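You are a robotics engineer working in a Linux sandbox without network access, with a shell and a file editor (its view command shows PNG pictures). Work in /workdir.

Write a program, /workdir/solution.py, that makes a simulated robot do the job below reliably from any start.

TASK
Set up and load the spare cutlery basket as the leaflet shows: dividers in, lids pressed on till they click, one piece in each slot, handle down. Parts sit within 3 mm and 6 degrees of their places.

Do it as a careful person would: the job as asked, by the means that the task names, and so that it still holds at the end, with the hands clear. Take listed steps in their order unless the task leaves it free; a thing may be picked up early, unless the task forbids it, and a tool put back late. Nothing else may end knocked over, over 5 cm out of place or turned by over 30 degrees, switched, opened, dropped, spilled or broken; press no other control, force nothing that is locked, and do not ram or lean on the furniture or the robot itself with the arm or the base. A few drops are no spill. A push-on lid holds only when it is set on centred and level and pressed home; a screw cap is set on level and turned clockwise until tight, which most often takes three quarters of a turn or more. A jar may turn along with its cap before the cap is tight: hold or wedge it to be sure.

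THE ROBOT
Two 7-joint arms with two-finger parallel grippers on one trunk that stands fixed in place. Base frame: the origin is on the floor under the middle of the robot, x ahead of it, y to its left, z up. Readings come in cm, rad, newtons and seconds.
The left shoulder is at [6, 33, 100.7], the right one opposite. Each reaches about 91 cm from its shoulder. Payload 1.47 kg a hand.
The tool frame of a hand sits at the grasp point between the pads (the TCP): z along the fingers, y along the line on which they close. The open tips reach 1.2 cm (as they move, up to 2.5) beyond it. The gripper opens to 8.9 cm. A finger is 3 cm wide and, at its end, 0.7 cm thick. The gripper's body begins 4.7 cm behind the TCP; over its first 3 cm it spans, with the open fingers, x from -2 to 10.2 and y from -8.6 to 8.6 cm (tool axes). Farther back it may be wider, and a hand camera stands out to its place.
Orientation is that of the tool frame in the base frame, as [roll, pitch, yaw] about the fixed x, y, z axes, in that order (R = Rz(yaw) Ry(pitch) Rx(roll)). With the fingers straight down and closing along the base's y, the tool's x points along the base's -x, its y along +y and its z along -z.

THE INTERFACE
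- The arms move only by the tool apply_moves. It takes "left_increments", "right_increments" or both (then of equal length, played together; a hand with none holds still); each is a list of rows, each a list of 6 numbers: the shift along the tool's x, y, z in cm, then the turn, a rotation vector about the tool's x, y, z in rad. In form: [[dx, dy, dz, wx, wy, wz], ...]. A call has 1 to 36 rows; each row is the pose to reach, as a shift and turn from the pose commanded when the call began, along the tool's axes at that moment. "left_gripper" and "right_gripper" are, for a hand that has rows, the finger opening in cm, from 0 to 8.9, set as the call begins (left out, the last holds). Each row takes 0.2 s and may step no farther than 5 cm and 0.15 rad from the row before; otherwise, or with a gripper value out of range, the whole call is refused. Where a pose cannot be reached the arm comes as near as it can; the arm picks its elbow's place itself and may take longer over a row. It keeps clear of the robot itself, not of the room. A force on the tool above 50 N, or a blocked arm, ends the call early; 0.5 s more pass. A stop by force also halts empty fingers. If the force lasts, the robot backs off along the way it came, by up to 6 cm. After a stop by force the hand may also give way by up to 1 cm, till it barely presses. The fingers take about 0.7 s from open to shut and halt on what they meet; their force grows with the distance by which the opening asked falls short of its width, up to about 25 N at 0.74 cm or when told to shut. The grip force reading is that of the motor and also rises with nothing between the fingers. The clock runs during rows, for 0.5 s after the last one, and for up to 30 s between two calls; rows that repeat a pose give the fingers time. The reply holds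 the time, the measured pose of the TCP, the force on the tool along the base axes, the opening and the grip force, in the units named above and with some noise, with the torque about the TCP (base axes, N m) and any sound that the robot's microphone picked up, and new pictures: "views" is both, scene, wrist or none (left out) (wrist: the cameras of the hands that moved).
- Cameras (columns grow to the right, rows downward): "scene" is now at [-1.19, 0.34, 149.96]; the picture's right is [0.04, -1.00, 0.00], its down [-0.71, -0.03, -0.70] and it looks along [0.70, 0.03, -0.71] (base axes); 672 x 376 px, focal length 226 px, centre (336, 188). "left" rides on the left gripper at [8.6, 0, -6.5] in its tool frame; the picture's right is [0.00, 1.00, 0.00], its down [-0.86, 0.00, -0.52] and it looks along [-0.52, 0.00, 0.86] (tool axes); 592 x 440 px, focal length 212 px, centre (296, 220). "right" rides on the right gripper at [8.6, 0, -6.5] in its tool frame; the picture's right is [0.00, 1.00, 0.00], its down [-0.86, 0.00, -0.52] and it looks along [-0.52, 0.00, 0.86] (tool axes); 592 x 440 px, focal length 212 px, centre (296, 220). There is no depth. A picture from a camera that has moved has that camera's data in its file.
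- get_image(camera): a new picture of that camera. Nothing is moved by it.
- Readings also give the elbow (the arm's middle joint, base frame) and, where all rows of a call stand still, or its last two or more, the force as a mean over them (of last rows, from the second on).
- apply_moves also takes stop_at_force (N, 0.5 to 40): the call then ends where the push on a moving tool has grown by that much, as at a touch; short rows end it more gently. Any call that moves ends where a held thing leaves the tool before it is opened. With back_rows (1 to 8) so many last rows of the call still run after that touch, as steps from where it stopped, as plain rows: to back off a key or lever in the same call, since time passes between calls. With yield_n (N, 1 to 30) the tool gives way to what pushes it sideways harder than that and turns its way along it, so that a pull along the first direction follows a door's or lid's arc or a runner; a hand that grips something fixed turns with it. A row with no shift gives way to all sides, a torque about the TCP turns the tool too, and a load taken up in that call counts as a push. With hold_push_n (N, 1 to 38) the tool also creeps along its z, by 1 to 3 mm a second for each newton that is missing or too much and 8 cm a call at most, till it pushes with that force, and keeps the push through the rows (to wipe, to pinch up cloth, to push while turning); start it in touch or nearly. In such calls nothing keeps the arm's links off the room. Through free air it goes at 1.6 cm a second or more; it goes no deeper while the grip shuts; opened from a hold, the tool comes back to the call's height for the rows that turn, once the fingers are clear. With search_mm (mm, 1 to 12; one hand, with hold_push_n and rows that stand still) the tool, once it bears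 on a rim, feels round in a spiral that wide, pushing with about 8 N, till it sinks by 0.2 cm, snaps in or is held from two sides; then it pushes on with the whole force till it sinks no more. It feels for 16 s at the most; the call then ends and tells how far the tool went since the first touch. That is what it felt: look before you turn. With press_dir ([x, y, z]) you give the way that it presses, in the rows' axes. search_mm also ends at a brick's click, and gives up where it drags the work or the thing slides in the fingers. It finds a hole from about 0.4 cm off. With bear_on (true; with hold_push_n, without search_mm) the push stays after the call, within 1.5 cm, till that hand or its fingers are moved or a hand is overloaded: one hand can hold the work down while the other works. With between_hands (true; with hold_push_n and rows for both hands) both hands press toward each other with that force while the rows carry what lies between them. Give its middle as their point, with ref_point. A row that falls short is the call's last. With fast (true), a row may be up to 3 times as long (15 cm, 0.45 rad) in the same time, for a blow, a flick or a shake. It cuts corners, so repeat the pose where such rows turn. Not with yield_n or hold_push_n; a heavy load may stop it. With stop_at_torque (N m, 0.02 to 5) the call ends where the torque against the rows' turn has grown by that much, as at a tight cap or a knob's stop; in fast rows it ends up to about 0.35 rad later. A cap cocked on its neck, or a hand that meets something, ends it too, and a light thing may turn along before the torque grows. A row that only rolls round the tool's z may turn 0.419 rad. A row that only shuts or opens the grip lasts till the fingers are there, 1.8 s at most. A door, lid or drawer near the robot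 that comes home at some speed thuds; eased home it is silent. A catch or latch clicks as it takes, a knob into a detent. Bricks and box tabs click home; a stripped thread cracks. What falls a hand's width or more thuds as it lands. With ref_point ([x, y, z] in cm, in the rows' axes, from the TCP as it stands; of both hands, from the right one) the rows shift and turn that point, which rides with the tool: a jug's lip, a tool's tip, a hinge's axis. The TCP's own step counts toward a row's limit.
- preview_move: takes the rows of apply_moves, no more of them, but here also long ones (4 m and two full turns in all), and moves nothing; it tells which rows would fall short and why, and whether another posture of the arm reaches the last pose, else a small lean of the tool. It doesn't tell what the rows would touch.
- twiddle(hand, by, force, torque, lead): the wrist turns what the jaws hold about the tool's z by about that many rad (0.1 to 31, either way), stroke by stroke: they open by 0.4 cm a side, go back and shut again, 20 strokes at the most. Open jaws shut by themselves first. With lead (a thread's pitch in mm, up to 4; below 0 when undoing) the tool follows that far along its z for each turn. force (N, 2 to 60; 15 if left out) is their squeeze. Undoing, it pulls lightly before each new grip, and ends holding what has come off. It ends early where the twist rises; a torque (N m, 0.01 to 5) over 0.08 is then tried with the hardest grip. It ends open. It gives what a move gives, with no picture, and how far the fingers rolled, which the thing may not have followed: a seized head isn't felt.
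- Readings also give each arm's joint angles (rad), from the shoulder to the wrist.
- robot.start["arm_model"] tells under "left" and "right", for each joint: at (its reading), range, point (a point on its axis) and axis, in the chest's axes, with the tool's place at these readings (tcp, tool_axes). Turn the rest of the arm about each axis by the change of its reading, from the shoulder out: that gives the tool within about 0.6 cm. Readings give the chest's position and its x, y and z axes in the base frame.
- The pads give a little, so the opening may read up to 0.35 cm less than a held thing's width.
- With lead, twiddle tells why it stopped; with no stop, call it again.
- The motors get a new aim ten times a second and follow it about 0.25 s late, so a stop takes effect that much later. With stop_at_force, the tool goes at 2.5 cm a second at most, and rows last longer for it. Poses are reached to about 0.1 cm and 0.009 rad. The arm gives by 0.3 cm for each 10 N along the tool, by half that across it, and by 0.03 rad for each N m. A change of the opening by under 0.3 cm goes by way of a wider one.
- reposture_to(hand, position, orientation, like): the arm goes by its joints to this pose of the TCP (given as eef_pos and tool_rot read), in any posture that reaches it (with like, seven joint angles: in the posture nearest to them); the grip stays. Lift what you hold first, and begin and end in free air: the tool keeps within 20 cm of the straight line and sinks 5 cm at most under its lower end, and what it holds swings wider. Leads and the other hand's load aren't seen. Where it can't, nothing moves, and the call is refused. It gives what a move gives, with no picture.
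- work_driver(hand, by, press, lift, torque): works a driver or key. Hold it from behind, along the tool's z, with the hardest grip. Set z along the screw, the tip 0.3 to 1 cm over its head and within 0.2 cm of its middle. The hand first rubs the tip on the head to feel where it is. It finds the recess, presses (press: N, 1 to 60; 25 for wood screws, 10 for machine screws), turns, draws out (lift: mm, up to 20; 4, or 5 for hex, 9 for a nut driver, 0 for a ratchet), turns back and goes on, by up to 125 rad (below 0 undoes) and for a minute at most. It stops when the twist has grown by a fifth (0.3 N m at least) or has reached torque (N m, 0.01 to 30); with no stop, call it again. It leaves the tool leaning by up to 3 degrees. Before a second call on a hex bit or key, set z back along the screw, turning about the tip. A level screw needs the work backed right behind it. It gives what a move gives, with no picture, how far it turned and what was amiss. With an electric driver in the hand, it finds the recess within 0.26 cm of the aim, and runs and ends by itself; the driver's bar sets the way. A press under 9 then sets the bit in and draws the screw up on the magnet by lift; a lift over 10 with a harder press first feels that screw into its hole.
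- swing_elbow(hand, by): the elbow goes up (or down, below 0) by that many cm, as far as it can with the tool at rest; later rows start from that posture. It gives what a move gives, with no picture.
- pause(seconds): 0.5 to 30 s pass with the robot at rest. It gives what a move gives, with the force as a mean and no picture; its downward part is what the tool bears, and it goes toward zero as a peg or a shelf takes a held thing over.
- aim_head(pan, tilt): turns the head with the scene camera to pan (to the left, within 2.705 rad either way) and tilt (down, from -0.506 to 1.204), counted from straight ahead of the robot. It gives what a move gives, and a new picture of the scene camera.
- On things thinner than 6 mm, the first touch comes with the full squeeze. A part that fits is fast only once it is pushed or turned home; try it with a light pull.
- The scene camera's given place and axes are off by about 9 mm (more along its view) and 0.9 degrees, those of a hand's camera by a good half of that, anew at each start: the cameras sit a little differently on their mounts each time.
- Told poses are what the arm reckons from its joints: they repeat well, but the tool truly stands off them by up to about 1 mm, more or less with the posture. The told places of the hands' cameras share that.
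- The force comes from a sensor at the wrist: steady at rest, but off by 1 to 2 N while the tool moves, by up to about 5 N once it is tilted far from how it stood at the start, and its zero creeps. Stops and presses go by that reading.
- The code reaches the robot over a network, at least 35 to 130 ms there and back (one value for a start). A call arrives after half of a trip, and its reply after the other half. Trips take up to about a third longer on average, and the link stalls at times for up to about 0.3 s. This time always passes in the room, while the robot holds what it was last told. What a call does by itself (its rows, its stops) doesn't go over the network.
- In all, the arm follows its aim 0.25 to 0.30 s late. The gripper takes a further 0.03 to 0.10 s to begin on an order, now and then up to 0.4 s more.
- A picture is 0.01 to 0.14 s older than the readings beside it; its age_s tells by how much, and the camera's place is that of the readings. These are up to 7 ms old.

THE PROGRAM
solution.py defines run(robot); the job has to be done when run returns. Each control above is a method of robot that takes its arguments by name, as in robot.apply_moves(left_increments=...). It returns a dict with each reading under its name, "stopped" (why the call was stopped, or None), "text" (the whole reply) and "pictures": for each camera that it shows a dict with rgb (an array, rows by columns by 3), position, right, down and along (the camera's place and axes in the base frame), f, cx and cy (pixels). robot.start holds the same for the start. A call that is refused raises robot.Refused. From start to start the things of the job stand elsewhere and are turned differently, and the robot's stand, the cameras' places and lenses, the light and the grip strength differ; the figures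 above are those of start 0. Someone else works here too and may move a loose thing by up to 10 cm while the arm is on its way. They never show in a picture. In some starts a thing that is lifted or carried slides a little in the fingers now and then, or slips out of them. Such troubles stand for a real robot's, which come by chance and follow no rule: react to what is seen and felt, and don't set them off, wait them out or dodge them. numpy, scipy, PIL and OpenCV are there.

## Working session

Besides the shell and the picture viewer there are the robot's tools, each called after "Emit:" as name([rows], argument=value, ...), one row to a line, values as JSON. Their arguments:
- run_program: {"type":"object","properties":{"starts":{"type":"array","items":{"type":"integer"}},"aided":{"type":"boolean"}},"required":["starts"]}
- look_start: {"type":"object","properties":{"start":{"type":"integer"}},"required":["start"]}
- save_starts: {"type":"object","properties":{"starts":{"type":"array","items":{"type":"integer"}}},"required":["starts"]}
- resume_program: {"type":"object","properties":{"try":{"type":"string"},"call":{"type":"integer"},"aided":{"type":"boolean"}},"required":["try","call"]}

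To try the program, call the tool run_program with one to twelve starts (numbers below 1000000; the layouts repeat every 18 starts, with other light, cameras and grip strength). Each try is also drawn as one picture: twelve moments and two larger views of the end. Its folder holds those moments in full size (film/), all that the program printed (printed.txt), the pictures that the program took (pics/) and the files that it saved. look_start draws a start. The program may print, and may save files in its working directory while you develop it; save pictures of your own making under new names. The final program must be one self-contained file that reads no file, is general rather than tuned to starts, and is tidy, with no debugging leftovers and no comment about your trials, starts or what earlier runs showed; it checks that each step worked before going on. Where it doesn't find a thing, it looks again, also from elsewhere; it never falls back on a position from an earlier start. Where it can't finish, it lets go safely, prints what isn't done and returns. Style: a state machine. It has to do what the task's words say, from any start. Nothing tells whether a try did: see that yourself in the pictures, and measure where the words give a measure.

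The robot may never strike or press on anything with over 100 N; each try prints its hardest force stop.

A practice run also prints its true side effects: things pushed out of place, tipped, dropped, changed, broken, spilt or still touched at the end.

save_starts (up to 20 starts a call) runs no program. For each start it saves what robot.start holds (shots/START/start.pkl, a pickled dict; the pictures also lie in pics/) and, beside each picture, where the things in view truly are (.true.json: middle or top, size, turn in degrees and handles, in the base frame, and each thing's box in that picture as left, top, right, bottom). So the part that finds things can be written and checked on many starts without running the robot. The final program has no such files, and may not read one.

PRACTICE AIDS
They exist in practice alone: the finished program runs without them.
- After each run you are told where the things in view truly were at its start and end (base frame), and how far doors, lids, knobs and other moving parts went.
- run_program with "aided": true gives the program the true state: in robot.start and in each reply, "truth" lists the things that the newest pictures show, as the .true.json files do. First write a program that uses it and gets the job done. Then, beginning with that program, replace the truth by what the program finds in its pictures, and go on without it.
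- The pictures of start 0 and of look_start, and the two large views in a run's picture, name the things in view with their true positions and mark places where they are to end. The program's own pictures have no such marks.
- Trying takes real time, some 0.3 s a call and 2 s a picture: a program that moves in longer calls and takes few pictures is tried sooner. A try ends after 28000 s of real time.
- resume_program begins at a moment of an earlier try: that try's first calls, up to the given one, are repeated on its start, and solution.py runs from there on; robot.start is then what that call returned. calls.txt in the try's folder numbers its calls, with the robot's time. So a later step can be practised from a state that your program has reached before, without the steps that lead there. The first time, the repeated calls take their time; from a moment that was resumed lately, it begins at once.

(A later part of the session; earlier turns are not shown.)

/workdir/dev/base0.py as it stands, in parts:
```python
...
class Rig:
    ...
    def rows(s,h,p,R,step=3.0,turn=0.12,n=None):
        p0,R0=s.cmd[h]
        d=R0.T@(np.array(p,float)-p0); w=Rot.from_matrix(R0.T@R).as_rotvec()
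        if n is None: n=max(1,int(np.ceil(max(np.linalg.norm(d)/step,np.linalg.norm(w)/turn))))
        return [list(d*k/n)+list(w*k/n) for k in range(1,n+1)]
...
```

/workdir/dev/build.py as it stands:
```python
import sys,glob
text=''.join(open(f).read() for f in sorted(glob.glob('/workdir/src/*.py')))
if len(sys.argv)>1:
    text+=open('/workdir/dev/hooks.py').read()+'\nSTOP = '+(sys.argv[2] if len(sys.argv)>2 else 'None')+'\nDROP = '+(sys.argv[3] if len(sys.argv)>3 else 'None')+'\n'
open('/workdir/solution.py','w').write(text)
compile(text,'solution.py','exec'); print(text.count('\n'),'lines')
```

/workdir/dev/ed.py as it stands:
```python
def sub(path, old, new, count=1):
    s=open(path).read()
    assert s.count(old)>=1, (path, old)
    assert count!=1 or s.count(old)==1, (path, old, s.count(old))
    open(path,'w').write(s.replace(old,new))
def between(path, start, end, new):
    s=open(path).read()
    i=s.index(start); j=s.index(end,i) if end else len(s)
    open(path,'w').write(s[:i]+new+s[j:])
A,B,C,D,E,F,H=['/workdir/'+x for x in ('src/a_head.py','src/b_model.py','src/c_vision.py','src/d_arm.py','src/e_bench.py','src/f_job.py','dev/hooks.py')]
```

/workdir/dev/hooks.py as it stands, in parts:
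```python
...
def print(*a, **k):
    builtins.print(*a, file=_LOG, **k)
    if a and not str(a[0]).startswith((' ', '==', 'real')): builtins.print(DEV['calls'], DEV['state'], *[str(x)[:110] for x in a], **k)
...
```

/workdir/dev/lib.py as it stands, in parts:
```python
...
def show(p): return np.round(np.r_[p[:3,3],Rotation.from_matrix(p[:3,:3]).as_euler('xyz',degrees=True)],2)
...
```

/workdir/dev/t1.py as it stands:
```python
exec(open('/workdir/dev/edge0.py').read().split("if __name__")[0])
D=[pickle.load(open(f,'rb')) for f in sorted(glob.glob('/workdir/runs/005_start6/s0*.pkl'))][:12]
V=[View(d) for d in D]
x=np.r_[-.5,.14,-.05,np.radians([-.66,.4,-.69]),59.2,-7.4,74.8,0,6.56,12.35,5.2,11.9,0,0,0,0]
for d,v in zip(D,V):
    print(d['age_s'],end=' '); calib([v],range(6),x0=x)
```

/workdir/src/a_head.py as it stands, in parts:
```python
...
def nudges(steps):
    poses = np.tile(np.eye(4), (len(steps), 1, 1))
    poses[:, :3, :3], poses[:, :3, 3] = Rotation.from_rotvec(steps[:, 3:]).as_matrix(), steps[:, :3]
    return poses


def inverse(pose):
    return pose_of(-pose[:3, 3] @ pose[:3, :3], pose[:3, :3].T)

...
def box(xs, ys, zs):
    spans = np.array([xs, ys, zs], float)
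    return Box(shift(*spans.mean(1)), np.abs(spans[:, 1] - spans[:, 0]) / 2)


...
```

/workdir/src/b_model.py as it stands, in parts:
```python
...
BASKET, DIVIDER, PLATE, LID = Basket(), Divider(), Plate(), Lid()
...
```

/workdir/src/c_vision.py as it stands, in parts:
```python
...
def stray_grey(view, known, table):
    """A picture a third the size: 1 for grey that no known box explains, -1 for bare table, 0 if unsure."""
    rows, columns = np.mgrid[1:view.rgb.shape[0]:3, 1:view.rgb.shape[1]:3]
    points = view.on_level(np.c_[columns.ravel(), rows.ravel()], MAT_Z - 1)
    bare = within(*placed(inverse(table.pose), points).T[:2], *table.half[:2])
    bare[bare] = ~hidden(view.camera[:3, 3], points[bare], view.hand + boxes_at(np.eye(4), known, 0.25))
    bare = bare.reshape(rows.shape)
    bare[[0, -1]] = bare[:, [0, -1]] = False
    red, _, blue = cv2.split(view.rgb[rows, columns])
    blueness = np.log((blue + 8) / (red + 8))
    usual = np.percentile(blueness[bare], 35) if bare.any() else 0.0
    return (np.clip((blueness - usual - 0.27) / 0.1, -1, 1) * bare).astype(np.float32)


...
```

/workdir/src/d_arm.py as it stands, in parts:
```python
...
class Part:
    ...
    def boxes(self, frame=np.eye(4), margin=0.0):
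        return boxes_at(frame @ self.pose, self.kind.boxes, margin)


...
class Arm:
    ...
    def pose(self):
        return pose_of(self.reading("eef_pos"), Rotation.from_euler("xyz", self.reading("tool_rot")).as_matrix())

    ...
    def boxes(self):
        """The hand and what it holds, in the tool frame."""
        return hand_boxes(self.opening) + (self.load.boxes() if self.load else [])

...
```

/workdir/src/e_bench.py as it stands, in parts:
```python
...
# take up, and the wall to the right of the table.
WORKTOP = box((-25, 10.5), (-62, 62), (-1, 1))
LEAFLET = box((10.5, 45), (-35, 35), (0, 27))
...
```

View /workdir/tmp/a.png

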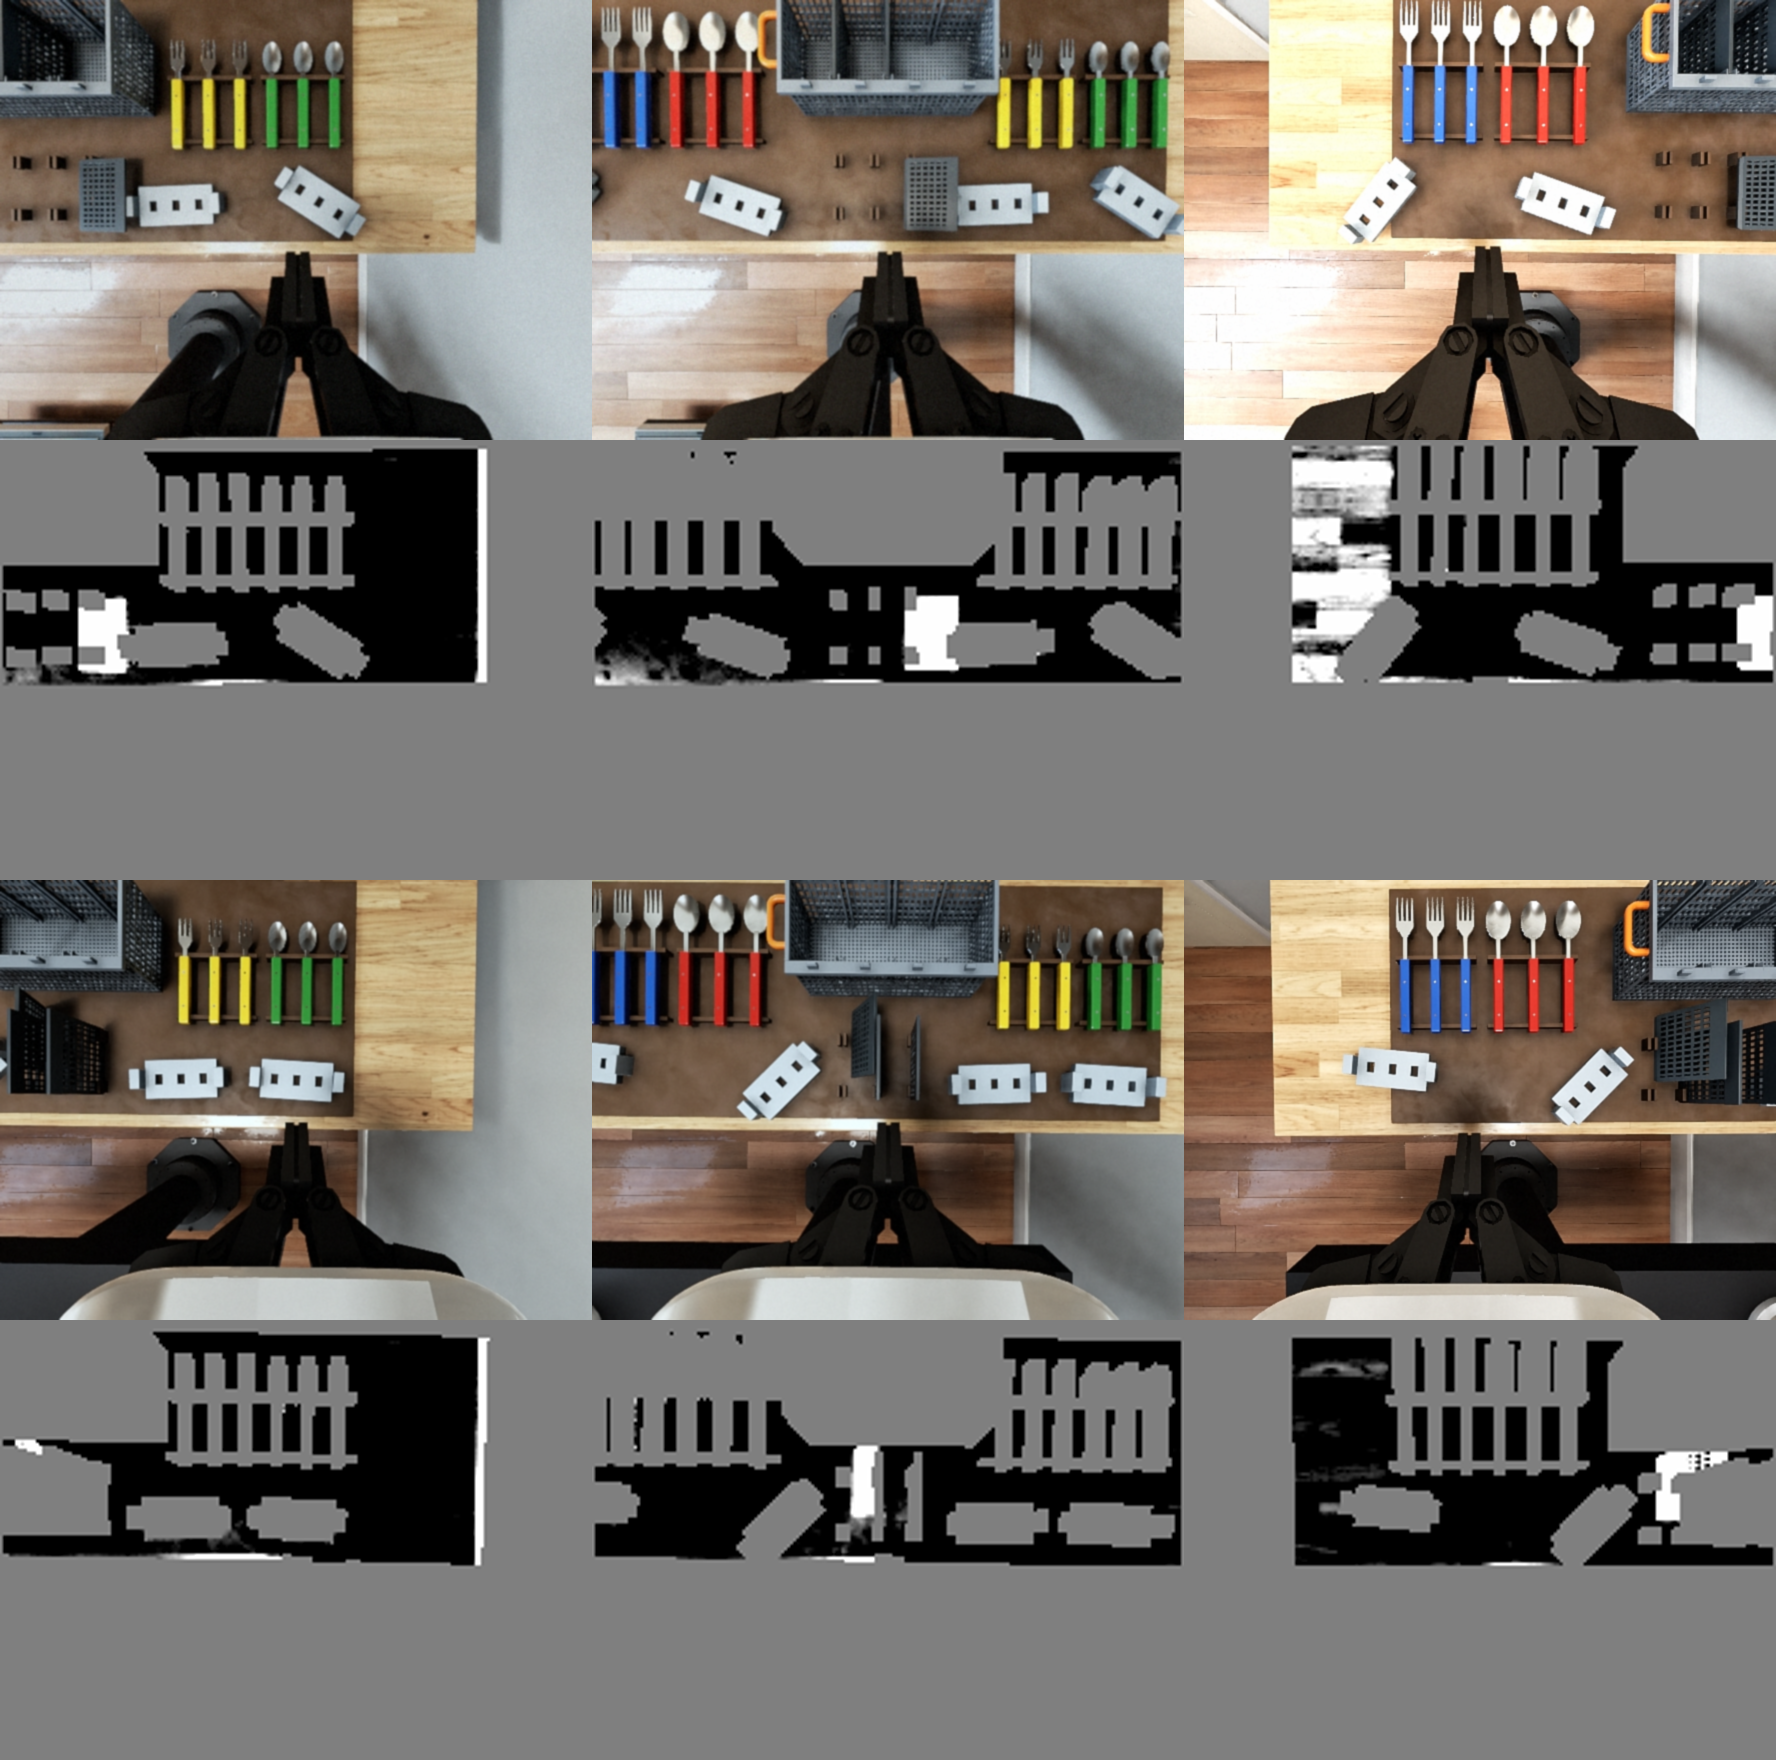

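```bash
cd /workdir; export OMP_NUM_THREADS=1; python3 - <<'E'
import sys; sys.path.insert(0,'dev')
from ed import *
sub(C,'''    bare = bare.reshape(rows.shape)
    bare[[0, -1]] = bare[:, [0, -1]] = False
    red, _, blue = cv2.split(view.rgb[rows, columns])
''','''    red, _, blue = cv2.split(view.rgb[rows, columns])
    bare = bare.reshape(rows.shape) & (red < 235)
    bare[[0, -1]] = bare[:, [0, -1]] = False
''')
sub(C,'return poses\n\n\n\n','return poses\n\n\n')
sub(E,'WORKTOP = box((-25, 10.5), (-62, 62), (-1, 1))','WORKTOP = box((-23.5, 10.5), (-58, 58), (-1, 1))')
E
sed -i 's/^K=/exec(open("dev\/spy.py").read())\nK=/' tmp/t1.py
cat > dev/spy.py <<'E'
_m=mesh_contrast
def mesh_contrast(*a):
    m=_m(*a); print('   mesh %.3f'%m); return m
_r=refine
def refine(*a,**k):
    f=_r(*a,**k); print('   share %.2f'%f.share, show(f.pose@DIVIDER.boxes[0].pose)); return f
_p=match_plate
def match_plate(*a):
    p=_p(*a); print('   plate',show(p@DIVIDER.boxes[0].pose)); return p
import lib
lib.mesh_contrast,lib.refine,lib.match_plate=mesh_contrast,refine,match_plate
E
python3 tmp/t1.py | grep -v '  T'
```

```text
017_start36 3 []
[array([ 62.43 , -13.034,  75.8  ])] 0.35794782638549805
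   plate [ 61.72 -13.48  76.69  83.52  -3.45   1.72]
   share 0.68 [ 61.75 -13.34  76.97  79.29   0.42  -0.16]
   mesh 0.496
   mesh 0.133
   mesh 0.496
[ 61.75 -13.34  76.97  79.29   0.42  -0.16] 0.8283202648162842
017_start44 3 ['divider', 'divider', 'divider']
[array([ 52.346, -12.788,  75.8  ])] 0.33790111541748047
   plate [ 51.05 -13.73  77.57  28.61  -4.68   5.01]
   share 0.64 [ 51.25 -14.09  77.59  26.34  -3.52   3.49]
   mesh 0.653
   mesh 0.560
   mesh 0.653
[ 51.25 -14.09  77.59  26.34  -3.52   3.49] 0.8045508861541748
```

```bash
cd /workdir; python3 dev/build.py dev "lambda job,name: name=='choose' and job.todo[0].label=='lid 1'" "lambda rng: (f'divider {rng.integers(1,4)}','pick')"
```

```text
2026 lines
```

Emit:
run_program(starts=[48,49,50,51,52,53,54,55,56,57,58,59], aided=true)

```text
start 48: the program ran to its end; ended at 711 s after 297 calls; force stops 0; side effects: none; picture: runs/018_start48/film.png
truly, at the start (base frame, cm): basket divider middle [48.0, 4.7, 78.4], turned -90.0 degrees; basket divider middle [48.0, -0.5, 78.4], turned -90.0 degrees; basket divider middle [48.0, -5.7, 78.4], turned -90.0 degrees; dinner fork middle [63.3, 41.0, 76.2], turned -90.0 degrees; dinner fork middle [63.3, 36.6, 76.2], turned -90.0 degrees; dinner fork middle [63.3, 32.2, 76.2], turned -90.0 degrees; soup spoon middle [63.0, 27.4, 76.1], turned -90.0 degrees; soup spoon middle [63.0, 22.3, 76.1], turned -90.0 degrees; soup spoon middle [63.0, 17.2, 76.1], turned -90.0 degrees; cake fork middle [61.1, -18.8, 76.2], turned -90.0 degrees; cake fork middle [61.1, -23.2, 76.2], turned -90.0 degrees; cake fork middle [61.1, -27.6, 76.2], turned -90.0 degrees; coffee spoon middle [60.9, -32.1, 76.2], turned -90.0 degrees; coffee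 spoon middle [60.9, -36.5, 76.2], turned -90.0 degrees; coffee spoon middle [60.9, -40.9, 76.2], turned -90.0 degrees; slotted lid middle [44.0, 44.9, 75.8], turned 46.0 degrees
truly, at the end (base frame, cm): basket divider middle [64.3, 3.5, 78.8], turned -90.0 degrees; basket divider middle [64.3, -2.5, 78.8], turned -90.0 degrees; basket divider middle [50.4, -19.7, 76.0], turned -11.0 degrees; dinner fork middle [63.3, 41.0, 76.2], turned -90.0 degrees; dinner fork middle [63.3, 36.6, 76.2], turned -90.0 degrees; dinner fork middle [63.3, 32.2, 76.2], turned -90.0 degrees; soup spoon middle [63.0, 27.4, 76.1], turned -90.0 degrees; soup spoon middle [63.0, 22.3, 76.1], turned -90.0 degrees; soup spoon middle [63.0, 17.2, 76.1], turned -90.0 degrees; cake fork middle [61.1, -18.8, 76.2], turned -89.0 degrees; cake fork middle [61.1, -23.1, 76.2], turned -89.0 degrees; cake fork middle [61.1, -27.6, 76.2], turned -90.0 degrees; coffee spoon middle [60.9, -32.1, 76.2], turned -90.0 degrees; coffee spoon middle [60.9, -36.5, 76.2], turned -90.0 degrees; coffee spoon middle [60.9, -40.9, 76.2], turned -90.0 degrees; slotted lid middle [44.0, 44.9, 75.8], turned 46.0 degrees
solution.py:296: RuntimeWarning: invalid value encountered in arcsin
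  roll = np.degrees(np.arcsin((pose @ face)[2, 1]))
75 pick divider 3: made-up slip
110 pick divider 3: the fingers met something above the divider
145 choose divider 3: there is no way to take a divider
174 choose divider 3: there is no way to take a divider
202 choose divider 3: there is no way to take a divider
237 pick divider 3: the fingers met something above the divider
267 choose divider 3: there is no way to take a divider
294 choose divider 3: there is no way to take a divider
294 finish Not done: divider 3, lid 1, lid 2, lid 3, lid 4, dinner fork 1, dinner fork 2, dinner fork 3, soup spoon 1, so

start 49: the program ran to its end; ended at 261 s after 119 calls; force stops 0; side effects: none; picture: runs/018_start49/film.png
truly, at the start (base frame, cm): basket divider middle [43.0, 4.7, 78.4], turned -90.0 degrees; basket divider middle [43.0, -0.5, 78.4], turned -90.0 degrees; basket divider middle [43.0, -5.7, 78.4], turned -90.0 degrees; dinner fork middle [58.3, 41.0, 76.2], turned -90.0 degrees; dinner fork middle [58.3, 36.6, 76.2], turned -90.0 degrees; dinner fork middle [58.3, 32.2, 76.2], turned -90.0 degrees; soup spoon middle [58.0, 27.4, 76.1], turned -90.0 degrees; soup spoon middle [58.0, 22.3, 76.1], turned -90.0 degrees; soup spoon middle [58.0, 17.2, 76.1], turned -90.0 degrees; cake fork middle [56.1, -18.8, 76.2], turned -90.0 degrees; cake fork middle [56.1, -23.2, 76.2], turned -90.0 degrees; cake fork middle [56.1, -27.6, 76.2], turned -90.0 degrees; coffee spoon middle [55.9, -32.1, 76.2], turned -90.0 degrees; coffee spoon middle [55.9, -36.5, 76.2], turned -90.0 degrees; coffee spoon middle [55.9, -40.9, 76.2], turned -90.0 degrees; slotted lid middle [40.5, 35.0, 75.9], turned 3.0 degrees
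truly, at the end (base frame, cm): basket divider middle [59.4, 3.7, 78.8], turned -90.0 degrees; basket divider middle [59.3, -2.2, 78.8], turned 90.0 degrees; basket divider middle [59.4, -8.2, 78.8], turned -90.0 degrees; dinner fork middle [58.3, 41.0, 76.2], turned -90.0 degrees; dinner fork middle [58.3, 36.6, 76.2], turned -90.0 degrees; dinner fork middle [58.3, 32.2, 76.2], turned -90.0 degrees; soup spoon middle [58.0, 27.4, 76.1], turned -90.0 degrees; soup spoon middle [58.0, 22.3, 76.1], turned -90.0 degrees; soup spoon middle [58.0, 17.2, 76.1], turned -90.0 degrees; cake fork middle [56.1, -18.8, 76.2], turned -90.0 degrees; cake fork middle [56.1, -23.2, 76.2], turned -90.0 degrees; cake fork middle [56.1, -27.6, 76.2], turned -90.0 degrees; coffee spoon middle [55.9, -32.1, 76.2], turned -90.0 degrees; coffee spoon middle [55.9, -36.5, 76.2], turned -90.0 degrees; coffee spoon middle [55.9, -40.9, 76.2], turned -90.0 degrees; slotted lid middle [40.5, 35.0, 75.9], turned 3.0 degrees
58 pick divider 2: made-up slip

start 50: the program ran to its end; ended at 312 s after 150 calls; force stops 0; side effects: cb divider2 is still touched; picture: runs/018_start50/film.png
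truly, at the start (base frame, cm): basket divider middle [48.0, 9.7, 78.4], turned -90.0 degrees; basket divider middle [48.0, 4.5, 78.4], turned -90.0 degrees; basket divider middle [48.0, -0.7, 78.4], turned -90.0 degrees; dinner fork middle [63.3, 46.0, 76.2], turned -90.0 degrees; dinner fork middle [63.3, 41.6, 76.2], turned -90.0 degrees; dinner fork middle [63.3, 37.2, 76.2], turned -90.0 degrees; soup spoon middle [63.0, 32.4, 76.1], turned -90.0 degrees; soup spoon middle [63.0, 27.3, 76.1], turned -90.0 degrees; soup spoon middle [63.0, 22.2, 76.1], turned -90.0 degrees; cake fork middle [61.1, -13.8, 76.2], turned -90.0 degrees; cake fork middle [61.1, -18.2, 76.2], turned -90.0 degrees; cake fork middle [61.1, -22.6, 76.2], turned -90.0 degrees; coffee spoon middle [60.9, -27.1, 76.2], turned -90.0 degrees; coffee spoon middle [60.9, -31.5, 76.2], turned -90.0 degrees; coffee spoon middle [60.9, -35.9, 76.2], turned -90.0 degrees; slotted lid middle [43.0, 43.2, 75.9], turned 157.0 degrees
truly, at the end (base frame, cm): basket divider middle [64.3, 8.6, 78.8], turned -90.0 degrees; basket divider middle [64.3, 2.7, 78.8], turned -90.0 degrees; basket divider middle [48.9, 12.9, 92.4], turned -171.0 degrees; dinner fork middle [63.3, 41.6, 76.2], turned -90.0 degrees; dinner fork middle [63.3, 37.2, 76.2], turned -90.0 degrees; soup spoon middle [63.0, 32.4, 76.1], turned -90.0 degrees; soup spoon middle [63.0, 27.3, 76.1], turned -90.0 degrees; soup spoon middle [63.0, 22.2, 76.1], turned -90.0 degrees; cake fork middle [61.1, -13.8, 76.2], turned -90.0 degrees; cake fork middle [61.1, -18.2, 76.2], turned -90.0 degrees; cake fork middle [61.1, -22.6, 76.2], turned -90.0 degrees; coffee spoon middle [60.9, -27.1, 76.2], turned -90.0 degrees; coffee spoon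 middle [60.9, -31.5, 76.2], turned -90.0 degrees; coffee spoon middle [60.9, -35.9, 76.2], turned -90.0 degrees; slotted lid middle [43.0, 43.2, 75.9], turned 157.0 degrees; slotted lid middle [43.7, 26.6, 75.9], turned 26.0 degrees
solution.py:296: RuntimeWarning: invalid value encountered in arcsin
  roll = np.degrees(np.arcsin((pose @ face)[2, 1]))
75 pick divider 3: made-up slip
123 hand_over divider 3: the divider does not sit in the fingers as it should
127 lay_down divider 3: there is no way to lay the divider down
131 lay_down divider 3: there is no way to lay the divider down
135 lay_down divider 3: there is no way to lay the divider down
139 lay_down divider 3: there is no way to lay the divider down
142 lay_down divider 3: there is no way to lay the divider down
145 lay_down divider 3: there is no way to lay the divider down
145 finish Not done: divider 3, lid 1, lid 2, lid 3, lid 4, dinner fork 1, dinner fork 2, dinner fork 3, soup spoon 1, so
147 finish The left hand stays where it is: there is no way to lay the divider down

start 51: the program ran to its end; ended at 599 s after 281 calls; force stops 0; side effects: none; picture: runs/018_start51/film.png
truly, at the start (base frame, cm): basket divider middle [63.0, -0.3, 78.4], turned -90.0 degrees; basket divider middle [63.0, -5.5, 78.4], turned -90.0 degrees; basket divider middle [63.0, -10.7, 78.4], turned -90.0 degrees; dinner fork middle [78.3, 36.0, 76.2], turned -90.0 degrees; dinner fork middle [78.3, 31.6, 76.2], turned -90.0 degrees; dinner fork middle [78.3, 27.2, 76.2], turned -90.0 degrees; soup spoon middle [78.0, 22.4, 76.1], turned -90.0 degrees; soup spoon middle [78.0, 17.3, 76.1], turned -90.0 degrees; soup spoon middle [78.0, 12.2, 76.1], turned -90.0 degrees; cake fork middle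 [76.1, -23.8, 76.2], turned -90.0 degrees; cake fork middle [76.1, -28.2, 76.2], turned -90.0 degrees; cake fork middle [76.1, -32.6, 76.2], turned -90.0 degrees; coffee spoon middle [75.9, -37.1, 76.2], turned -90.0 degrees; coffee spoon middle [75.9, -41.5, 76.2], turned -90.0 degrees; coffee spoon middle [75.9, -45.9, 76.2], turned -90.0 degrees; slotted lid middle [56.4, 31.9, 75.9], turned 175.0 degrees
truly, at the end (base frame, cm): basket divider middle [79.3, -1.5, 78.8], turned -90.0 degrees; basket divider middle [79.3, -7.5, 78.8], turned -91.0 degrees; basket divider middle [67.5, -10.2, 76.4], turned -17.0 degrees; dinner fork middle [78.3, 36.0, 76.2], turned -90.0 degrees; dinner fork middle [78.3, 31.6, 76.2], turned -90.0 degrees; dinner fork middle [78.3, 27.2, 76.2], turned -90.0 degrees; soup spoon middle [78.0, 22.4, 76.1], turned -90.0 degrees; soup spoon middle [78.0, 17.3, 76.1], turned -90.0 degrees; soup spoon middle [78.0, 12.2, 76.1], turned -90.0 degrees; cake fork middle [76.1, -23.8, 76.2], turned -90.0 degrees; cake fork middle [76.1, -28.2, 76.2], turned -90.0 degrees; cake fork middle [76.1, -32.6, 76.2], turned -90.0 degrees; coffee spoon middle [75.9, -37.1, 76.2], turned -90.0 degrees; coffee spoon middle [75.9, -41.5, 76.2], turned -90.0 degrees; coffee spoon middle [75.9, -45.9, 76.2], turned -90.0 degrees; slotted lid middle [56.4, 31.9, 75.9], turned 175.0 degrees
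67 insert_divider divider 1: the divider does not go into its grooves
115 pick divider 3: made-up slip
139 choose divider 3: there is no way to take a divider
163 choose divider 3: there is no way to take a divider
187 choose divider 3: there is no way to take a divider
211 choose divider 3: there is no way to take a divider
235 choose divider 3: there is no way to take a divider
259 choose divider 3: there is no way to take a divider
278 pick divider 3: the divider is not where it was
278 finish Not done: divider 3, lid 1, lid 2, lid 3, lid 4, dinner fork 1, dinner fork 2, dinner fork 3, soup spoon 1, so

start 52: the program ran to its end; ended at 962 s after 435 calls; force stops 0; side effects: none; picture: runs/018_start52/film.png
truly, at the start (base frame, cm): basket divider middle [48.0, -0.3, 78.4], turned -90.0 degrees; basket divider middle [48.0, -5.5, 78.4], turned -90.0 degrees; basket divider middle [48.0, -10.7, 78.4], turned -90.0 degrees; dinner fork middle [63.3, 36.0, 76.2], turned -90.0 degrees; dinner fork middle [63.3, 31.6, 76.2], turned -90.0 degrees; dinner fork middle [63.3, 27.2, 76.2], turned -90.0 degrees; soup spoon middle [63.0, 22.4, 76.1], turned -90.0 degrees; soup spoon middle [63.0, 17.3, 76.1], turned -90.0 degrees; soup spoon middle [63.0, 12.2, 76.1], turned -90.0 degrees; cake fork middle [61.1, -23.8, 76.2], turned -90.0 degrees; cake fork middle [61.1, -28.2, 76.2], turned -90.0 degrees; cake fork middle [61.1, -32.6, 76.2], turned -90.0 degrees; coffee spoon middle [60.9, -37.1, 76.2], turned -90.0 degrees; coffee spoon middle [60.9, -41.5, 76.2], turned -90.0 degrees; coffee spoon middle [60.9, -45.9, 76.2], turned -90.0 degrees; slotted lid middle [46.0, 33.1, 75.9], turned 0.0 degrees
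truly, at the end (base frame, cm): basket divider middle [64.3, -1.5, 78.8], turned -89.0 degrees; basket divider middle [47.9, -9.6, 76.3], turned -90.0 degrees; basket divider middle [64.4, -7.5, 78.8], turned -90.0 degrees; dinner fork middle [63.3, 36.0, 76.2], turned -90.0 degrees; dinner fork middle [63.3, 31.6, 76.2], turned -90.0 degrees; dinner fork middle [63.3, 27.2, 76.2], turned -90.0 degrees; soup spoon middle [63.0, 22.4, 76.1], turned -90.0 degrees; soup spoon middle [63.0, 17.3, 76.1], turned -90.0 degrees; soup spoon middle [63.0, 12.2, 76.1], turned -90.0 degrees; cake fork middle [61.1, -23.8, 76.2], turned -90.0 degrees; cake fork middle [61.1, -28.2, 76.2], turned -90.0 degrees; cake fork middle [61.1, -32.6, 76.2], turned -90.0 degrees; coffee spoon middle [60.9, -37.1, 76.2], turned -90.0 degrees; coffee spoon middle [60.9, -41.5, 76.2], turned -90.0 degrees; coffee spoon middle [60.9, -45.9, 76.2], turned -90.0 degrees; slotted lid middle [46.0, 33.1, 75.9], turned 0.0 degrees
54 pick divider 2: made-up slip
solution.py:296: RuntimeWarning: invalid value encountered in arcsin
  roll = np.degrees(np.arcsin((pose @ face)[2, 1]))
117 insert_divider divider 2: the divider does not go into its grooves
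163 pick divider 3: the fingers met something above the divider
197 pick divider 3: the fingers met something above the divider
227 pick divider 3: the fingers met something above the divider
264 pick divider 3: the fingers did not get hold of the divider
311 pick divider 3: the fingers did not get hold of the divider
354 pick divider 3: the fingers met something above the divider
390 pick divider 3: the fingers met something above the divider
430 survey divider 3: reposture_to was refused: it found no way there; nothing moved
430 finish Not done: divider 3, lid 1, lid 2, lid 3, lid 4, dinner fork 1, dinner fork 2, dinner fork 3, soup spoon 1, so

start 53: the program ran to its end; ended at 215 s after 107 calls; force stops 0; side effects: none; picture: runs/018_start53/film.png
truly, at the start (base frame, cm): basket divider middle [63.0, 9.7, 78.4], turned -90.0 degrees; basket divider middle [63.0, 4.5, 78.4], turned -90.0 degrees; basket divider middle [63.0, -0.7, 78.4], turned -90.0 degrees; dinner fork middle [78.3, 46.0, 76.2], turned -90.0 degrees; dinner fork middle [78.3, 41.6, 76.2], turned -90.0 degrees; dinner fork middle [78.3, 37.2, 76.2], turned -90.0 degrees; soup spoon middle [78.0, 32.4, 76.1], turned -90.0 degrees; soup spoon middle [78.0, 27.3, 76.1], turned -90.0 degrees; soup spoon middle [78.0, 22.2, 76.1], turned -90.0 degrees; cake fork middle [76.1, -13.8, 76.2], turned -90.0 degrees; cake fork middle [76.1, -18.2, 76.2], turned -90.0 degrees; cake fork middle [76.1, -22.6, 76.2], turned -90.0 degrees; coffee spoon middle [75.9, -27.1, 76.2], turned -90.0 degrees; coffee spoon middle [75.9, -31.5, 76.2], turned -90.0 degrees; coffee spoon middle [75.9, -35.9, 76.2], turned -90.0 degrees; slotted lid middle [59.2, 41.7, 75.9], turned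 -48.0 degrees
truly, at the end (base frame, cm): basket divider middle [79.2, 8.6, 78.8], turned -90.0 degrees; basket divider middle [79.3, 2.7, 78.8], turned -90.0 degrees; basket divider middle [79.3, -3.4, 78.8], turned -90.0 degrees; dinner fork middle [78.3, 46.0, 76.2], turned -90.0 degrees; dinner fork middle [78.3, 41.6, 76.2], turned -90.0 degrees; dinner fork middle [78.3, 37.2, 76.2], turned -90.0 degrees; soup spoon middle [78.0, 32.4, 76.1], turned -90.0 degrees; soup spoon middle [78.0, 27.3, 76.1], turned -90.0 degrees; soup spoon middle [78.0, 22.2, 76.1], turned -90.0 degrees; cake fork middle [76.1, -13.8, 76.2], turned -90.0 degrees; cake fork middle [76.1, -18.2, 76.2], turned -90.0 degrees; cake fork middle [76.1, -22.6, 76.2], turned -90.0 degrees; coffee spoon middle [75.9, -27.1, 76.2], turned -90.0 degrees; coffee spoon middle [75.9, -31.5, 76.2], turned -90.0 degrees; coffee spoon middle [75.9, -35.9, 76.2], turned -90.0 degrees; slotted lid middle [59.2, 41.7, 75.9], turned -48.0 degrees
solution.py:296: RuntimeWarning: invalid value encountered in arcsin
  roll = np.degrees(np.arcsin((pose @ face)[2, 1]))
56 pick divider 2: made-up slip

start 54: the program ran to its end; ended at 285 s after 146 calls; force stops 0; side effects: none; picture: runs/018_start54/film.png
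truly, at the start (base frame, cm): basket divider middle [63.0, -0.3, 78.4], turned -90.0 degrees; basket divider middle [63.0, -5.5, 78.4], turned -90.0 degrees; basket divider middle [63.0, -10.7, 78.4], turned -90.0 degrees; dinner fork middle [78.3, 36.0, 76.2], turned -90.0 degrees; dinner fork middle [78.3, 31.6, 76.2], turned -90.0 degrees; dinner fork middle [78.3, 27.2, 76.2], turned -90.0 degrees; soup spoon middle [78.0, 22.4, 76.1], turned -90.0 degrees; soup spoon middle [78.0, 17.3, 76.1], turned -90.0 degrees; soup spoon middle [78.0, 12.2, 76.1], turned -90.0 degrees; cake fork middle [76.1, -23.8, 76.2], turned -90.0 degrees; cake fork middle [76.1, -28.2, 76.2], turned -90.0 degrees; cake fork middle [76.1, -32.6, 76.2], turned -90.0 degrees; coffee spoon middle [75.9, -37.1, 76.2], turned -90.0 degrees; coffee spoon middle [75.9, -41.5, 76.2], turned -90.0 degrees; coffee spoon middle [75.9, -45.9, 76.2], turned -90.0 degrees; slotted lid middle [60.2, 40.5, 75.7], turned -130.0 degrees
truly, at the end (base frame, cm): basket divider middle [79.3, -1.3, 78.8], turned -90.0 degrees; basket divider middle [79.3, -13.3, 78.8], turned -90.0 degrees; basket divider middle [79.3, -7.4, 78.8], turned -90.0 degrees; dinner fork middle [78.3, 36.0, 76.2], turned -90.0 degrees; dinner fork middle [78.3, 31.6, 76.2], turned -90.0 degrees; dinner fork middle [78.3, 27.2, 76.2], turned -90.0 degrees; soup spoon middle [78.0, 22.4, 76.1], turned -90.0 degrees; soup spoon middle [78.0, 17.3, 76.1], turned -90.0 degrees; soup spoon middle [78.0, 12.2, 76.1], turned -90.0 degrees; cake fork middle [76.1, -23.8, 76.2], turned -90.0 degrees; cake fork middle [76.1, -28.2, 76.2], turned -90.0 degrees; cake fork middle [76.1, -32.6, 76.2], turned -90.0 degrees; coffee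 spoon middle [75.9, -37.1, 76.2], turned -90.0 degrees; coffee spoon middle [75.9, -41.5, 76.2], turned -90.0 degrees; coffee spoon middle [75.9, -45.9, 76.2], turned -90.0 degrees; slotted lid middle [60.2, 40.5, 75.7], turned -130.0 degrees
55 pick divider 2: made-up slip

start 55: the program ran to its end; ended at 520 s after 246 calls; force stops 0; side effects: none; picture: runs/018_start55/film.png
truly, at the start (base frame, cm): basket divider middle [53.0, 4.7, 78.4], turned -90.0 degrees; basket divider middle [53.0, -0.5, 78.4], turned -90.0 degrees; basket divider middle [53.0, -5.7, 78.4], turned -90.0 degrees; dinner fork middle [68.3, 41.0, 76.2], turned -90.0 degrees; dinner fork middle [68.3, 36.6, 76.2], turned -90.0 degrees; dinner fork middle [68.3, 32.2, 76.2], turned -90.0 degrees; soup spoon middle [68.0, 27.4, 76.1], turned -90.0 degrees; soup spoon middle [68.0, 22.3, 76.1], turned -90.0 degrees; soup spoon middle [68.0, 17.2, 76.1], turned -90.0 degrees; cake fork middle [66.1, -18.8, 76.2], turned -90.0 degrees; cake fork middle [66.1, -23.2, 76.2], turned -90.0 degrees; cake fork middle [66.1, -27.6, 76.2], turned -90.0 degrees; coffee spoon middle [65.9, -32.1, 76.2], turned -90.0 degrees; coffee spoon middle [65.9, -36.5, 76.2], turned -90.0 degrees; coffee spoon middle [65.9, -40.9, 76.2], turned -90.0 degrees; slotted lid middle [50.5, 35.0, 75.9], turned 3.0 degrees
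truly, at the end (base frame, cm): basket divider middle [68.6, 3.8, 78.8], turned 87.0 degrees; basket divider middle [68.3, -2.2, 78.8], turned -93.0 degrees; basket divider middle [68.3, -8.2, 78.8], turned 87.0 degrees; dinner fork middle [68.3, 41.0, 76.2], turned -90.0 degrees; dinner fork middle [68.3, 36.6, 76.2], turned -90.0 degrees; dinner fork middle [68.3, 32.2, 76.2], turned -90.0 degrees; soup spoon middle [68.0, 27.4, 76.1], turned -90.0 degrees; soup spoon middle [68.0, 22.3, 76.1], turned -90.0 degrees; soup spoon middle [68.0, 17.2, 76.1], turned -90.0 degrees; cake fork middle [66.1, -18.8, 76.2], turned -90.0 degrees; cake fork middle [66.1, -23.2, 76.2], turned -90.0 degrees; cake fork middle [66.1, -27.6, 76.2], turned -90.0 degrees; coffee spoon middle [65.9, -32.1, 76.2], turned -90.0 degrees; coffee spoon middle [65.9, -36.5, 76.2], turned -90.0 degrees; coffee spoon middle [65.9, -40.9, 76.2], turned -90.0 degrees; slotted lid middle [50.5, 35.0, 75.9], turned 3.0 degrees
44 insert_divider divider 1: the divider sticks half way
97 pick divider 3: made-up slip
130 pick divider 3: the fingers did not get hold of the divider
167 pick divider 3: the fingers did not get hold of the divider
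223 insert_divider divider 3: reposture_to was refused: it found no way there; nothing moved

start 56: the program ran to its end; ended at 655 s after 295 calls; force stops 0; side effects: none; picture: runs/018_start56/film.png
truly, at the start (base frame, cm): basket divider middle [48.0, 9.7, 78.4], turned -90.0 degrees; basket divider middle [48.0, 4.5, 78.4], turned -90.0 degrees; basket divider middle [48.0, -0.7, 78.4], turned -90.0 degrees; dinner fork middle [63.3, 46.0, 76.2], turned -90.0 degrees; dinner fork middle [63.3, 41.6, 76.2], turned -90.0 degrees; dinner fork middle [63.3, 37.2, 76.2], turned -90.0 degrees; soup spoon middle [63.0, 32.4, 76.1], turned -90.0 degrees; soup spoon middle [63.0, 27.3, 76.1], turned -90.0 degrees; soup spoon middle [63.0, 22.2, 76.1], turned -90.0 degrees; cake fork middle [61.1, -13.8, 76.2], turned -90.0 degrees; cake fork middle [61.1, -18.2, 76.2], turned -90.0 degrees; cake fork middle [61.1, -22.6, 76.2], turned -90.0 degrees; coffee spoon middle [60.9, -27.1, 76.2], turned -90.0 degrees; coffee spoon middle [60.9, -31.5, 76.2], turned -90.0 degrees; coffee spoon middle [60.9, -35.9, 76.2], turned -90.0 degrees; slotted lid middle [45.1, 49.3, 75.9], turned 159.0 degrees
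truly, at the end (base frame, cm): basket divider middle [64.3, -3.4, 78.8], turned 90.0 degrees; basket divider middle [64.3, 8.6, 78.8], turned -90.0 degrees; basket divider middle [64.3, 2.5, 78.8], turned -90.0 degrees; dinner fork middle [63.3, 46.0, 76.2], turned -90.0 degrees; dinner fork middle [63.3, 41.6, 76.2], turned -90.0 degrees; dinner fork middle [63.3, 37.2, 76.2], turned -90.0 degrees; soup spoon middle [63.0, 32.4, 76.1], turned -90.0 degrees; soup spoon middle [63.0, 27.3, 76.1], turned -90.0 degrees; soup spoon middle [63.0, 22.2, 76.1], turned -90.0 degrees; cake fork middle [61.1, -13.8, 76.2], turned -90.0 degrees; cake fork middle [61.1, -18.2, 76.2], turned -90.0 degrees; cake fork middle [61.1, -22.6, 76.2], turned -90.0 degrees; coffee spoon middle [60.9, -27.1, 76.2], turned -90.0 degrees; coffee spoon middle [60.9, -31.5, 76.2], turned -90.0 degrees; coffee spoon middle [60.9, -35.9, 76.2], turned -90.0 degrees; slotted lid middle [45.1, 49.4, 75.9], turned 159.0 degrees
39 pick divider 1: made-up slip
138 pick divider 2: the fingers did not get hold of the divider
242 insert_divider divider 3: reposture_to was refused: it found no way there; nothing moved
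251 pick divider 3: the divider is not where it was

start 57: the program ran to its end; ended at 478 s after 248 calls; force stops 0; side effects: none; picture: runs/018_start57/film.png
truly, at the start (base frame, cm): basket divider middle [48.0, -5.3, 78.4], turned -90.0 degrees; basket divider middle [48.0, -10.5, 78.4], turned -90.0 degrees; basket divider middle [48.0, -15.7, 78.4], turned -90.0 degrees; dinner fork middle [63.3, 31.0, 76.2], turned -90.0 degrees; dinner fork middle [63.3, 26.6, 76.2], turned -90.0 degrees; dinner fork middle [63.3, 22.2, 76.2], turned -90.0 degrees; soup spoon middle [63.0, 17.4, 76.1], turned -90.0 degrees; soup spoon middle [63.0, 12.3, 76.1], turned -90.0 degrees; soup spoon middle [63.0, 7.2, 76.1], turned -90.0 degrees; cake fork middle [61.1, -28.8, 76.2], turned -90.0 degrees; cake fork middle [61.1, -33.2, 76.2], turned -90.0 degrees; cake fork middle [61.1, -37.6, 76.2], turned -90.0 degrees; coffee spoon middle [60.9, -42.1, 76.2], turned -90.0 degrees; coffee spoon middle [60.9, -46.5, 76.2], turned -90.0 degrees; coffee spoon middle [60.9, -50.9, 76.2], turned -90.0 degrees; slotted lid middle [45.5, 25.0, 75.9], turned 3.0 degrees
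truly, at the end (base frame, cm): basket divider middle [64.3, -6.4, 78.8], turned 90.0 degrees; basket divider middle [64.3, -12.4, 78.8], turned -90.0 degrees; basket divider middle [64.3, -18.4, 78.8], turned -90.0 degrees; dinner fork middle [63.3, 31.0, 76.2], turned -90.0 degrees; dinner fork middle [63.3, 26.6, 76.2], turned -90.0 degrees; dinner fork middle [63.3, 22.2, 76.2], turned -90.0 degrees; soup spoon middle [63.0, 17.4, 76.1], turned -90.0 degrees; soup spoon middle [63.0, 12.3, 76.1], turned -90.0 degrees; soup spoon middle [63.0, 7.2, 76.1], turned -90.0 degrees; cake fork middle [61.1, -28.8, 76.2], turned -90.0 degrees; cake fork middle [61.1, -33.2, 76.2], turned -90.0 degrees; cake fork middle [61.1, -37.6, 76.2], turned -90.0 degrees; coffee spoon middle [60.9, -42.1, 76.2], turned -90.0 degrees; coffee spoon middle [60.9, -46.5, 76.2], turned -90.0 degrees; coffee spoon middle [60.9, -50.9, 76.2], turned -90.0 degrees; slotted lid middle [45.5, 25.0, 75.9], turned 3.0 degrees
39 pick divider 1: made-up slip
73 survey divider 1: reposture_to was refused: it found no way there; nothing moved
162 insert_divider divider 1: the divider does not go into its grooves
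171 pick divider 1: the divider is not where it was

start 58: the program ran to its end; ended at 310 s after 144 calls; force stops 0; side effects: cb divider0 is still touched; picture: runs/018_start58/film.png
truly, at the start (base frame, cm): basket divider middle [63.0, -0.3, 78.4], turned -90.0 degrees; basket divider middle [63.0, -5.5, 78.4], turned -90.0 degrees; basket divider middle [63.0, -10.7, 78.4], turned -90.0 degrees; dinner fork middle [78.3, 36.0, 76.2], turned -90.0 degrees; dinner fork middle [78.3, 31.6, 76.2], turned -90.0 degrees; dinner fork middle [78.3, 27.2, 76.2], turned -90.0 degrees; soup spoon middle [78.0, 22.4, 76.1], turned -90.0 degrees; soup spoon middle [78.0, 17.3, 76.1], turned -90.0 degrees; soup spoon middle [78.0, 12.2, 76.1], turned -90.0 degrees; cake fork middle [76.1, -23.8, 76.2], turned -90.0 degrees; cake fork middle [76.1, -28.2, 76.2], turned -90.0 degrees; cake fork middle [76.1, -32.6, 76.2], turned -90.0 degrees; coffee spoon middle [75.9, -37.1, 76.2], turned -90.0 degrees; coffee spoon middle [75.9, -41.5, 76.2], turned -90.0 degrees; coffee spoon middle [75.9, -45.9, 76.2], turned -90.0 degrees; slotted lid middle [61.9, 37.8, 75.9], turned 161.0 degrees
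truly, at the end (base frame, cm): basket divider middle [63.6, 0.5, 88.6], turned -94.0 degrees; basket divider middle [79.3, -1.3, 78.8], turned -90.0 degrees; basket divider middle [63.0, -10.7, 78.4], turned -90.0 degrees; dinner fork middle [78.3, 36.0, 76.2], turned -90.0 degrees; dinner fork middle [78.3, 31.6, 76.2], turned -90.0 degrees; dinner fork middle [78.3, 27.2, 76.2], turned -90.0 degrees; soup spoon middle [78.0, 22.4, 76.1], turned -90.0 degrees; soup spoon middle [78.0, 17.3, 76.1], turned -90.0 degrees; soup spoon middle [78.0, 12.2, 76.1], turned -90.0 degrees; cake fork middle [76.1, -23.8, 76.2], turned -90.0 degrees; cake fork middle [76.1, -28.2, 76.2], turned -90.0 degrees; cake fork middle [76.1, -32.6, 76.2], turned -90.0 degrees; coffee spoon middle [75.9, -37.1, 76.2], turned -90.0 degrees; coffee spoon middle [75.9, -41.5, 76.2], turned -90.0 degrees; coffee spoon middle [75.9, -45.9, 76.2], turned -90.0 degrees; slotted lid middle [61.9, 37.8, 75.9], turned 161.0 degrees
solution.py:296: RuntimeWarning: invalid value encountered in arcsin
  roll = np.degrees(np.arcsin((pose @ face)[2, 1]))
40 pick divider 1: made-up slip
132 lay_down divider 2: there is no way to lay the divider down
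134 lay_down divider 2: there is no way to lay the divider down
136 lay_down divider 2: there is no way to lay the divider down
138 lay_down divider 2: there is no way to lay the divider down
140 lay_down divider 2: there is no way to lay the divider down
141 lay_down divider 2: there is no way to lay the divider down
142 lay_down divider 2: there is no way to lay the divider down
143 lay_down divider 2: there is no way to lay the divider down
143 finish Not done: divider 2, divider 3, lid 1, lid 2, lid 3, lid 4, dinner fork 1, dinner fork 2, dinner fork 3, soup 
144 finish The right hand stays where it is: there is no way to lay the divider down

start 59: the program crashed; ended at 374 s after 208 calls; force stops 0; side effects: none; picture: runs/018_start59/film.png
truly, at the start (base frame, cm): basket divider middle [48.0, 9.7, 78.4], turned -90.0 degrees; basket divider middle [48.0, 4.5, 78.4], turned -90.0 degrees; basket divider middle [48.0, -0.7, 78.4], turned -90.0 degrees; dinner fork middle [63.3, 46.0, 76.2], turned -90.0 degrees; dinner fork middle [63.3, 41.6, 76.2], turned -90.0 degrees; dinner fork middle [63.3, 37.2, 76.2], turned -90.0 degrees; soup spoon middle [63.0, 32.4, 76.1], turned -90.0 degrees; soup spoon middle [63.0, 27.3, 76.1], turned -90.0 degrees; soup spoon middle [63.0, 22.2, 76.1], turned -90.0 degrees; cake fork middle [61.1, -13.8, 76.2], turned -90.0 degrees; cake fork middle [61.1, -18.2, 76.2], turned -90.0 degrees; cake fork middle [61.1, -22.6, 76.2], turned -90.0 degrees; coffee spoon middle [60.9, -27.1, 76.2], turned -90.0 degrees; coffee spoon middle [60.9, -31.5, 76.2], turned -90.0 degrees; coffee spoon middle [60.9, -35.9, 76.2], turned -90.0 degrees; slotted lid middle [43.2, 48.1, 75.9], turned -180.0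 degrees
truly, at the end (base frame, cm): basket divider middle [64.3, 8.6, 78.8], turned -90.0 degrees; basket divider middle [48.1, 4.5, 78.4], turned 90.0 degrees; basket divider middle [48.0, -0.7, 78.4], turned -90.0 degrees; dinner fork middle [63.3, 46.0, 76.2], turned -90.0 degrees; dinner fork middle [63.3, 41.6, 76.2], turned -90.0 degrees; dinner fork middle [63.3, 37.2, 76.2], turned -90.0 degrees; soup spoon middle [63.0, 32.4, 76.1], turned -90.0 degrees; soup spoon middle [63.0, 27.3, 76.1], turned -90.0 degrees; soup spoon middle [63.0, 22.2, 76.1], turned -90.0 degrees; cake fork middle [61.1, -13.8, 76.2], turned -90.0 degrees; cake fork middle [61.1, -18.2, 76.2], turned -90.0 degrees; cake fork middle [61.1, -22.6, 76.2], turned -90.0 degrees; coffee spoon middle [60.9, -27.1, 76.2], turned -90.0 degrees; coffee spoon middle [60.9, -31.5, 76.2], turned -90.0 degrees; coffee spoon middle [60.9, -35.9, 76.2], turned -90.0 degrees; slotted lid middle [43.2, 48.1, 75.9], turned -180.0 degrees
 does not go into its grooves
  r = _umath_linalg.det(a, signature=signature)
Traceback (most recent call last):
  File "solution.py", line 2022, in run
    job.run(state)
    ~~~~~~~^^^^^^^
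  File "solution.py", line 1421, in run
    state = getattr(self, state.name.lower())()
  File "solution.py", line 1991, in wrapped
    out = method(self)
  File "solution.py", line 1586, in choose
    self.plan = plan_step(self.bench, self.arms, self.step, self.tried)
                ~~~~~~~~~^^^^^^^^^^^^^^^^^^^^^^^^^^^^^^^^^^^^^^^^^^^^^^
  File "solution.py", line 1367, in plan_step
    for plan, grip in ways_to_take(bench, arms, part, tried) if best.cost > rank + 4 else []:
                      ~~~~~~~~~~~~^^^^^^^^^^^^^^^^^^^^^^^^^^
  File "solution.py", line 1333, in ways_to_take
    repeats = [sum(np.less(apart(pose @ grip.tool, tool), (1.2, 8)).all() for tool in tried) for grip in grips]
               ~~~^^^^^^^^^^^^^^^^^^^^^^^^^^^^^^^^^^^^^^^^^^^^^^^^^^^^^^^^^^^^^^^^^^^^^^^^^^
  File "solution.py", line 1333, in <genexpr>
    repeats = [sum(np.less(apart(pose @ grip.tool, tool), (1.2, 8)).all() for tool in tried) for grip in grips]
                           ~~~~~^^^^^^^^^^^^^^^^^^^^^^^^
  File "solution.py", line 59, in apart
    step = step_between(first, second)
  File "solution.py", line 54, in step_between
    return np.r_[change[:3, 3], Rotation.from_matrix(change[:3, :3]).as_rotvec()]
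                                ~~~~~~~~~~~~~~~~~~~~^^^^^^^^^^^^^^^^
  File "scipy/spatial/transform/_rotation.pyx", line 1159, in scipy.spatial.transform._rotation.Rotation.from_matrix
numpy.linalg.LinAlgError: SVD did not converge
```

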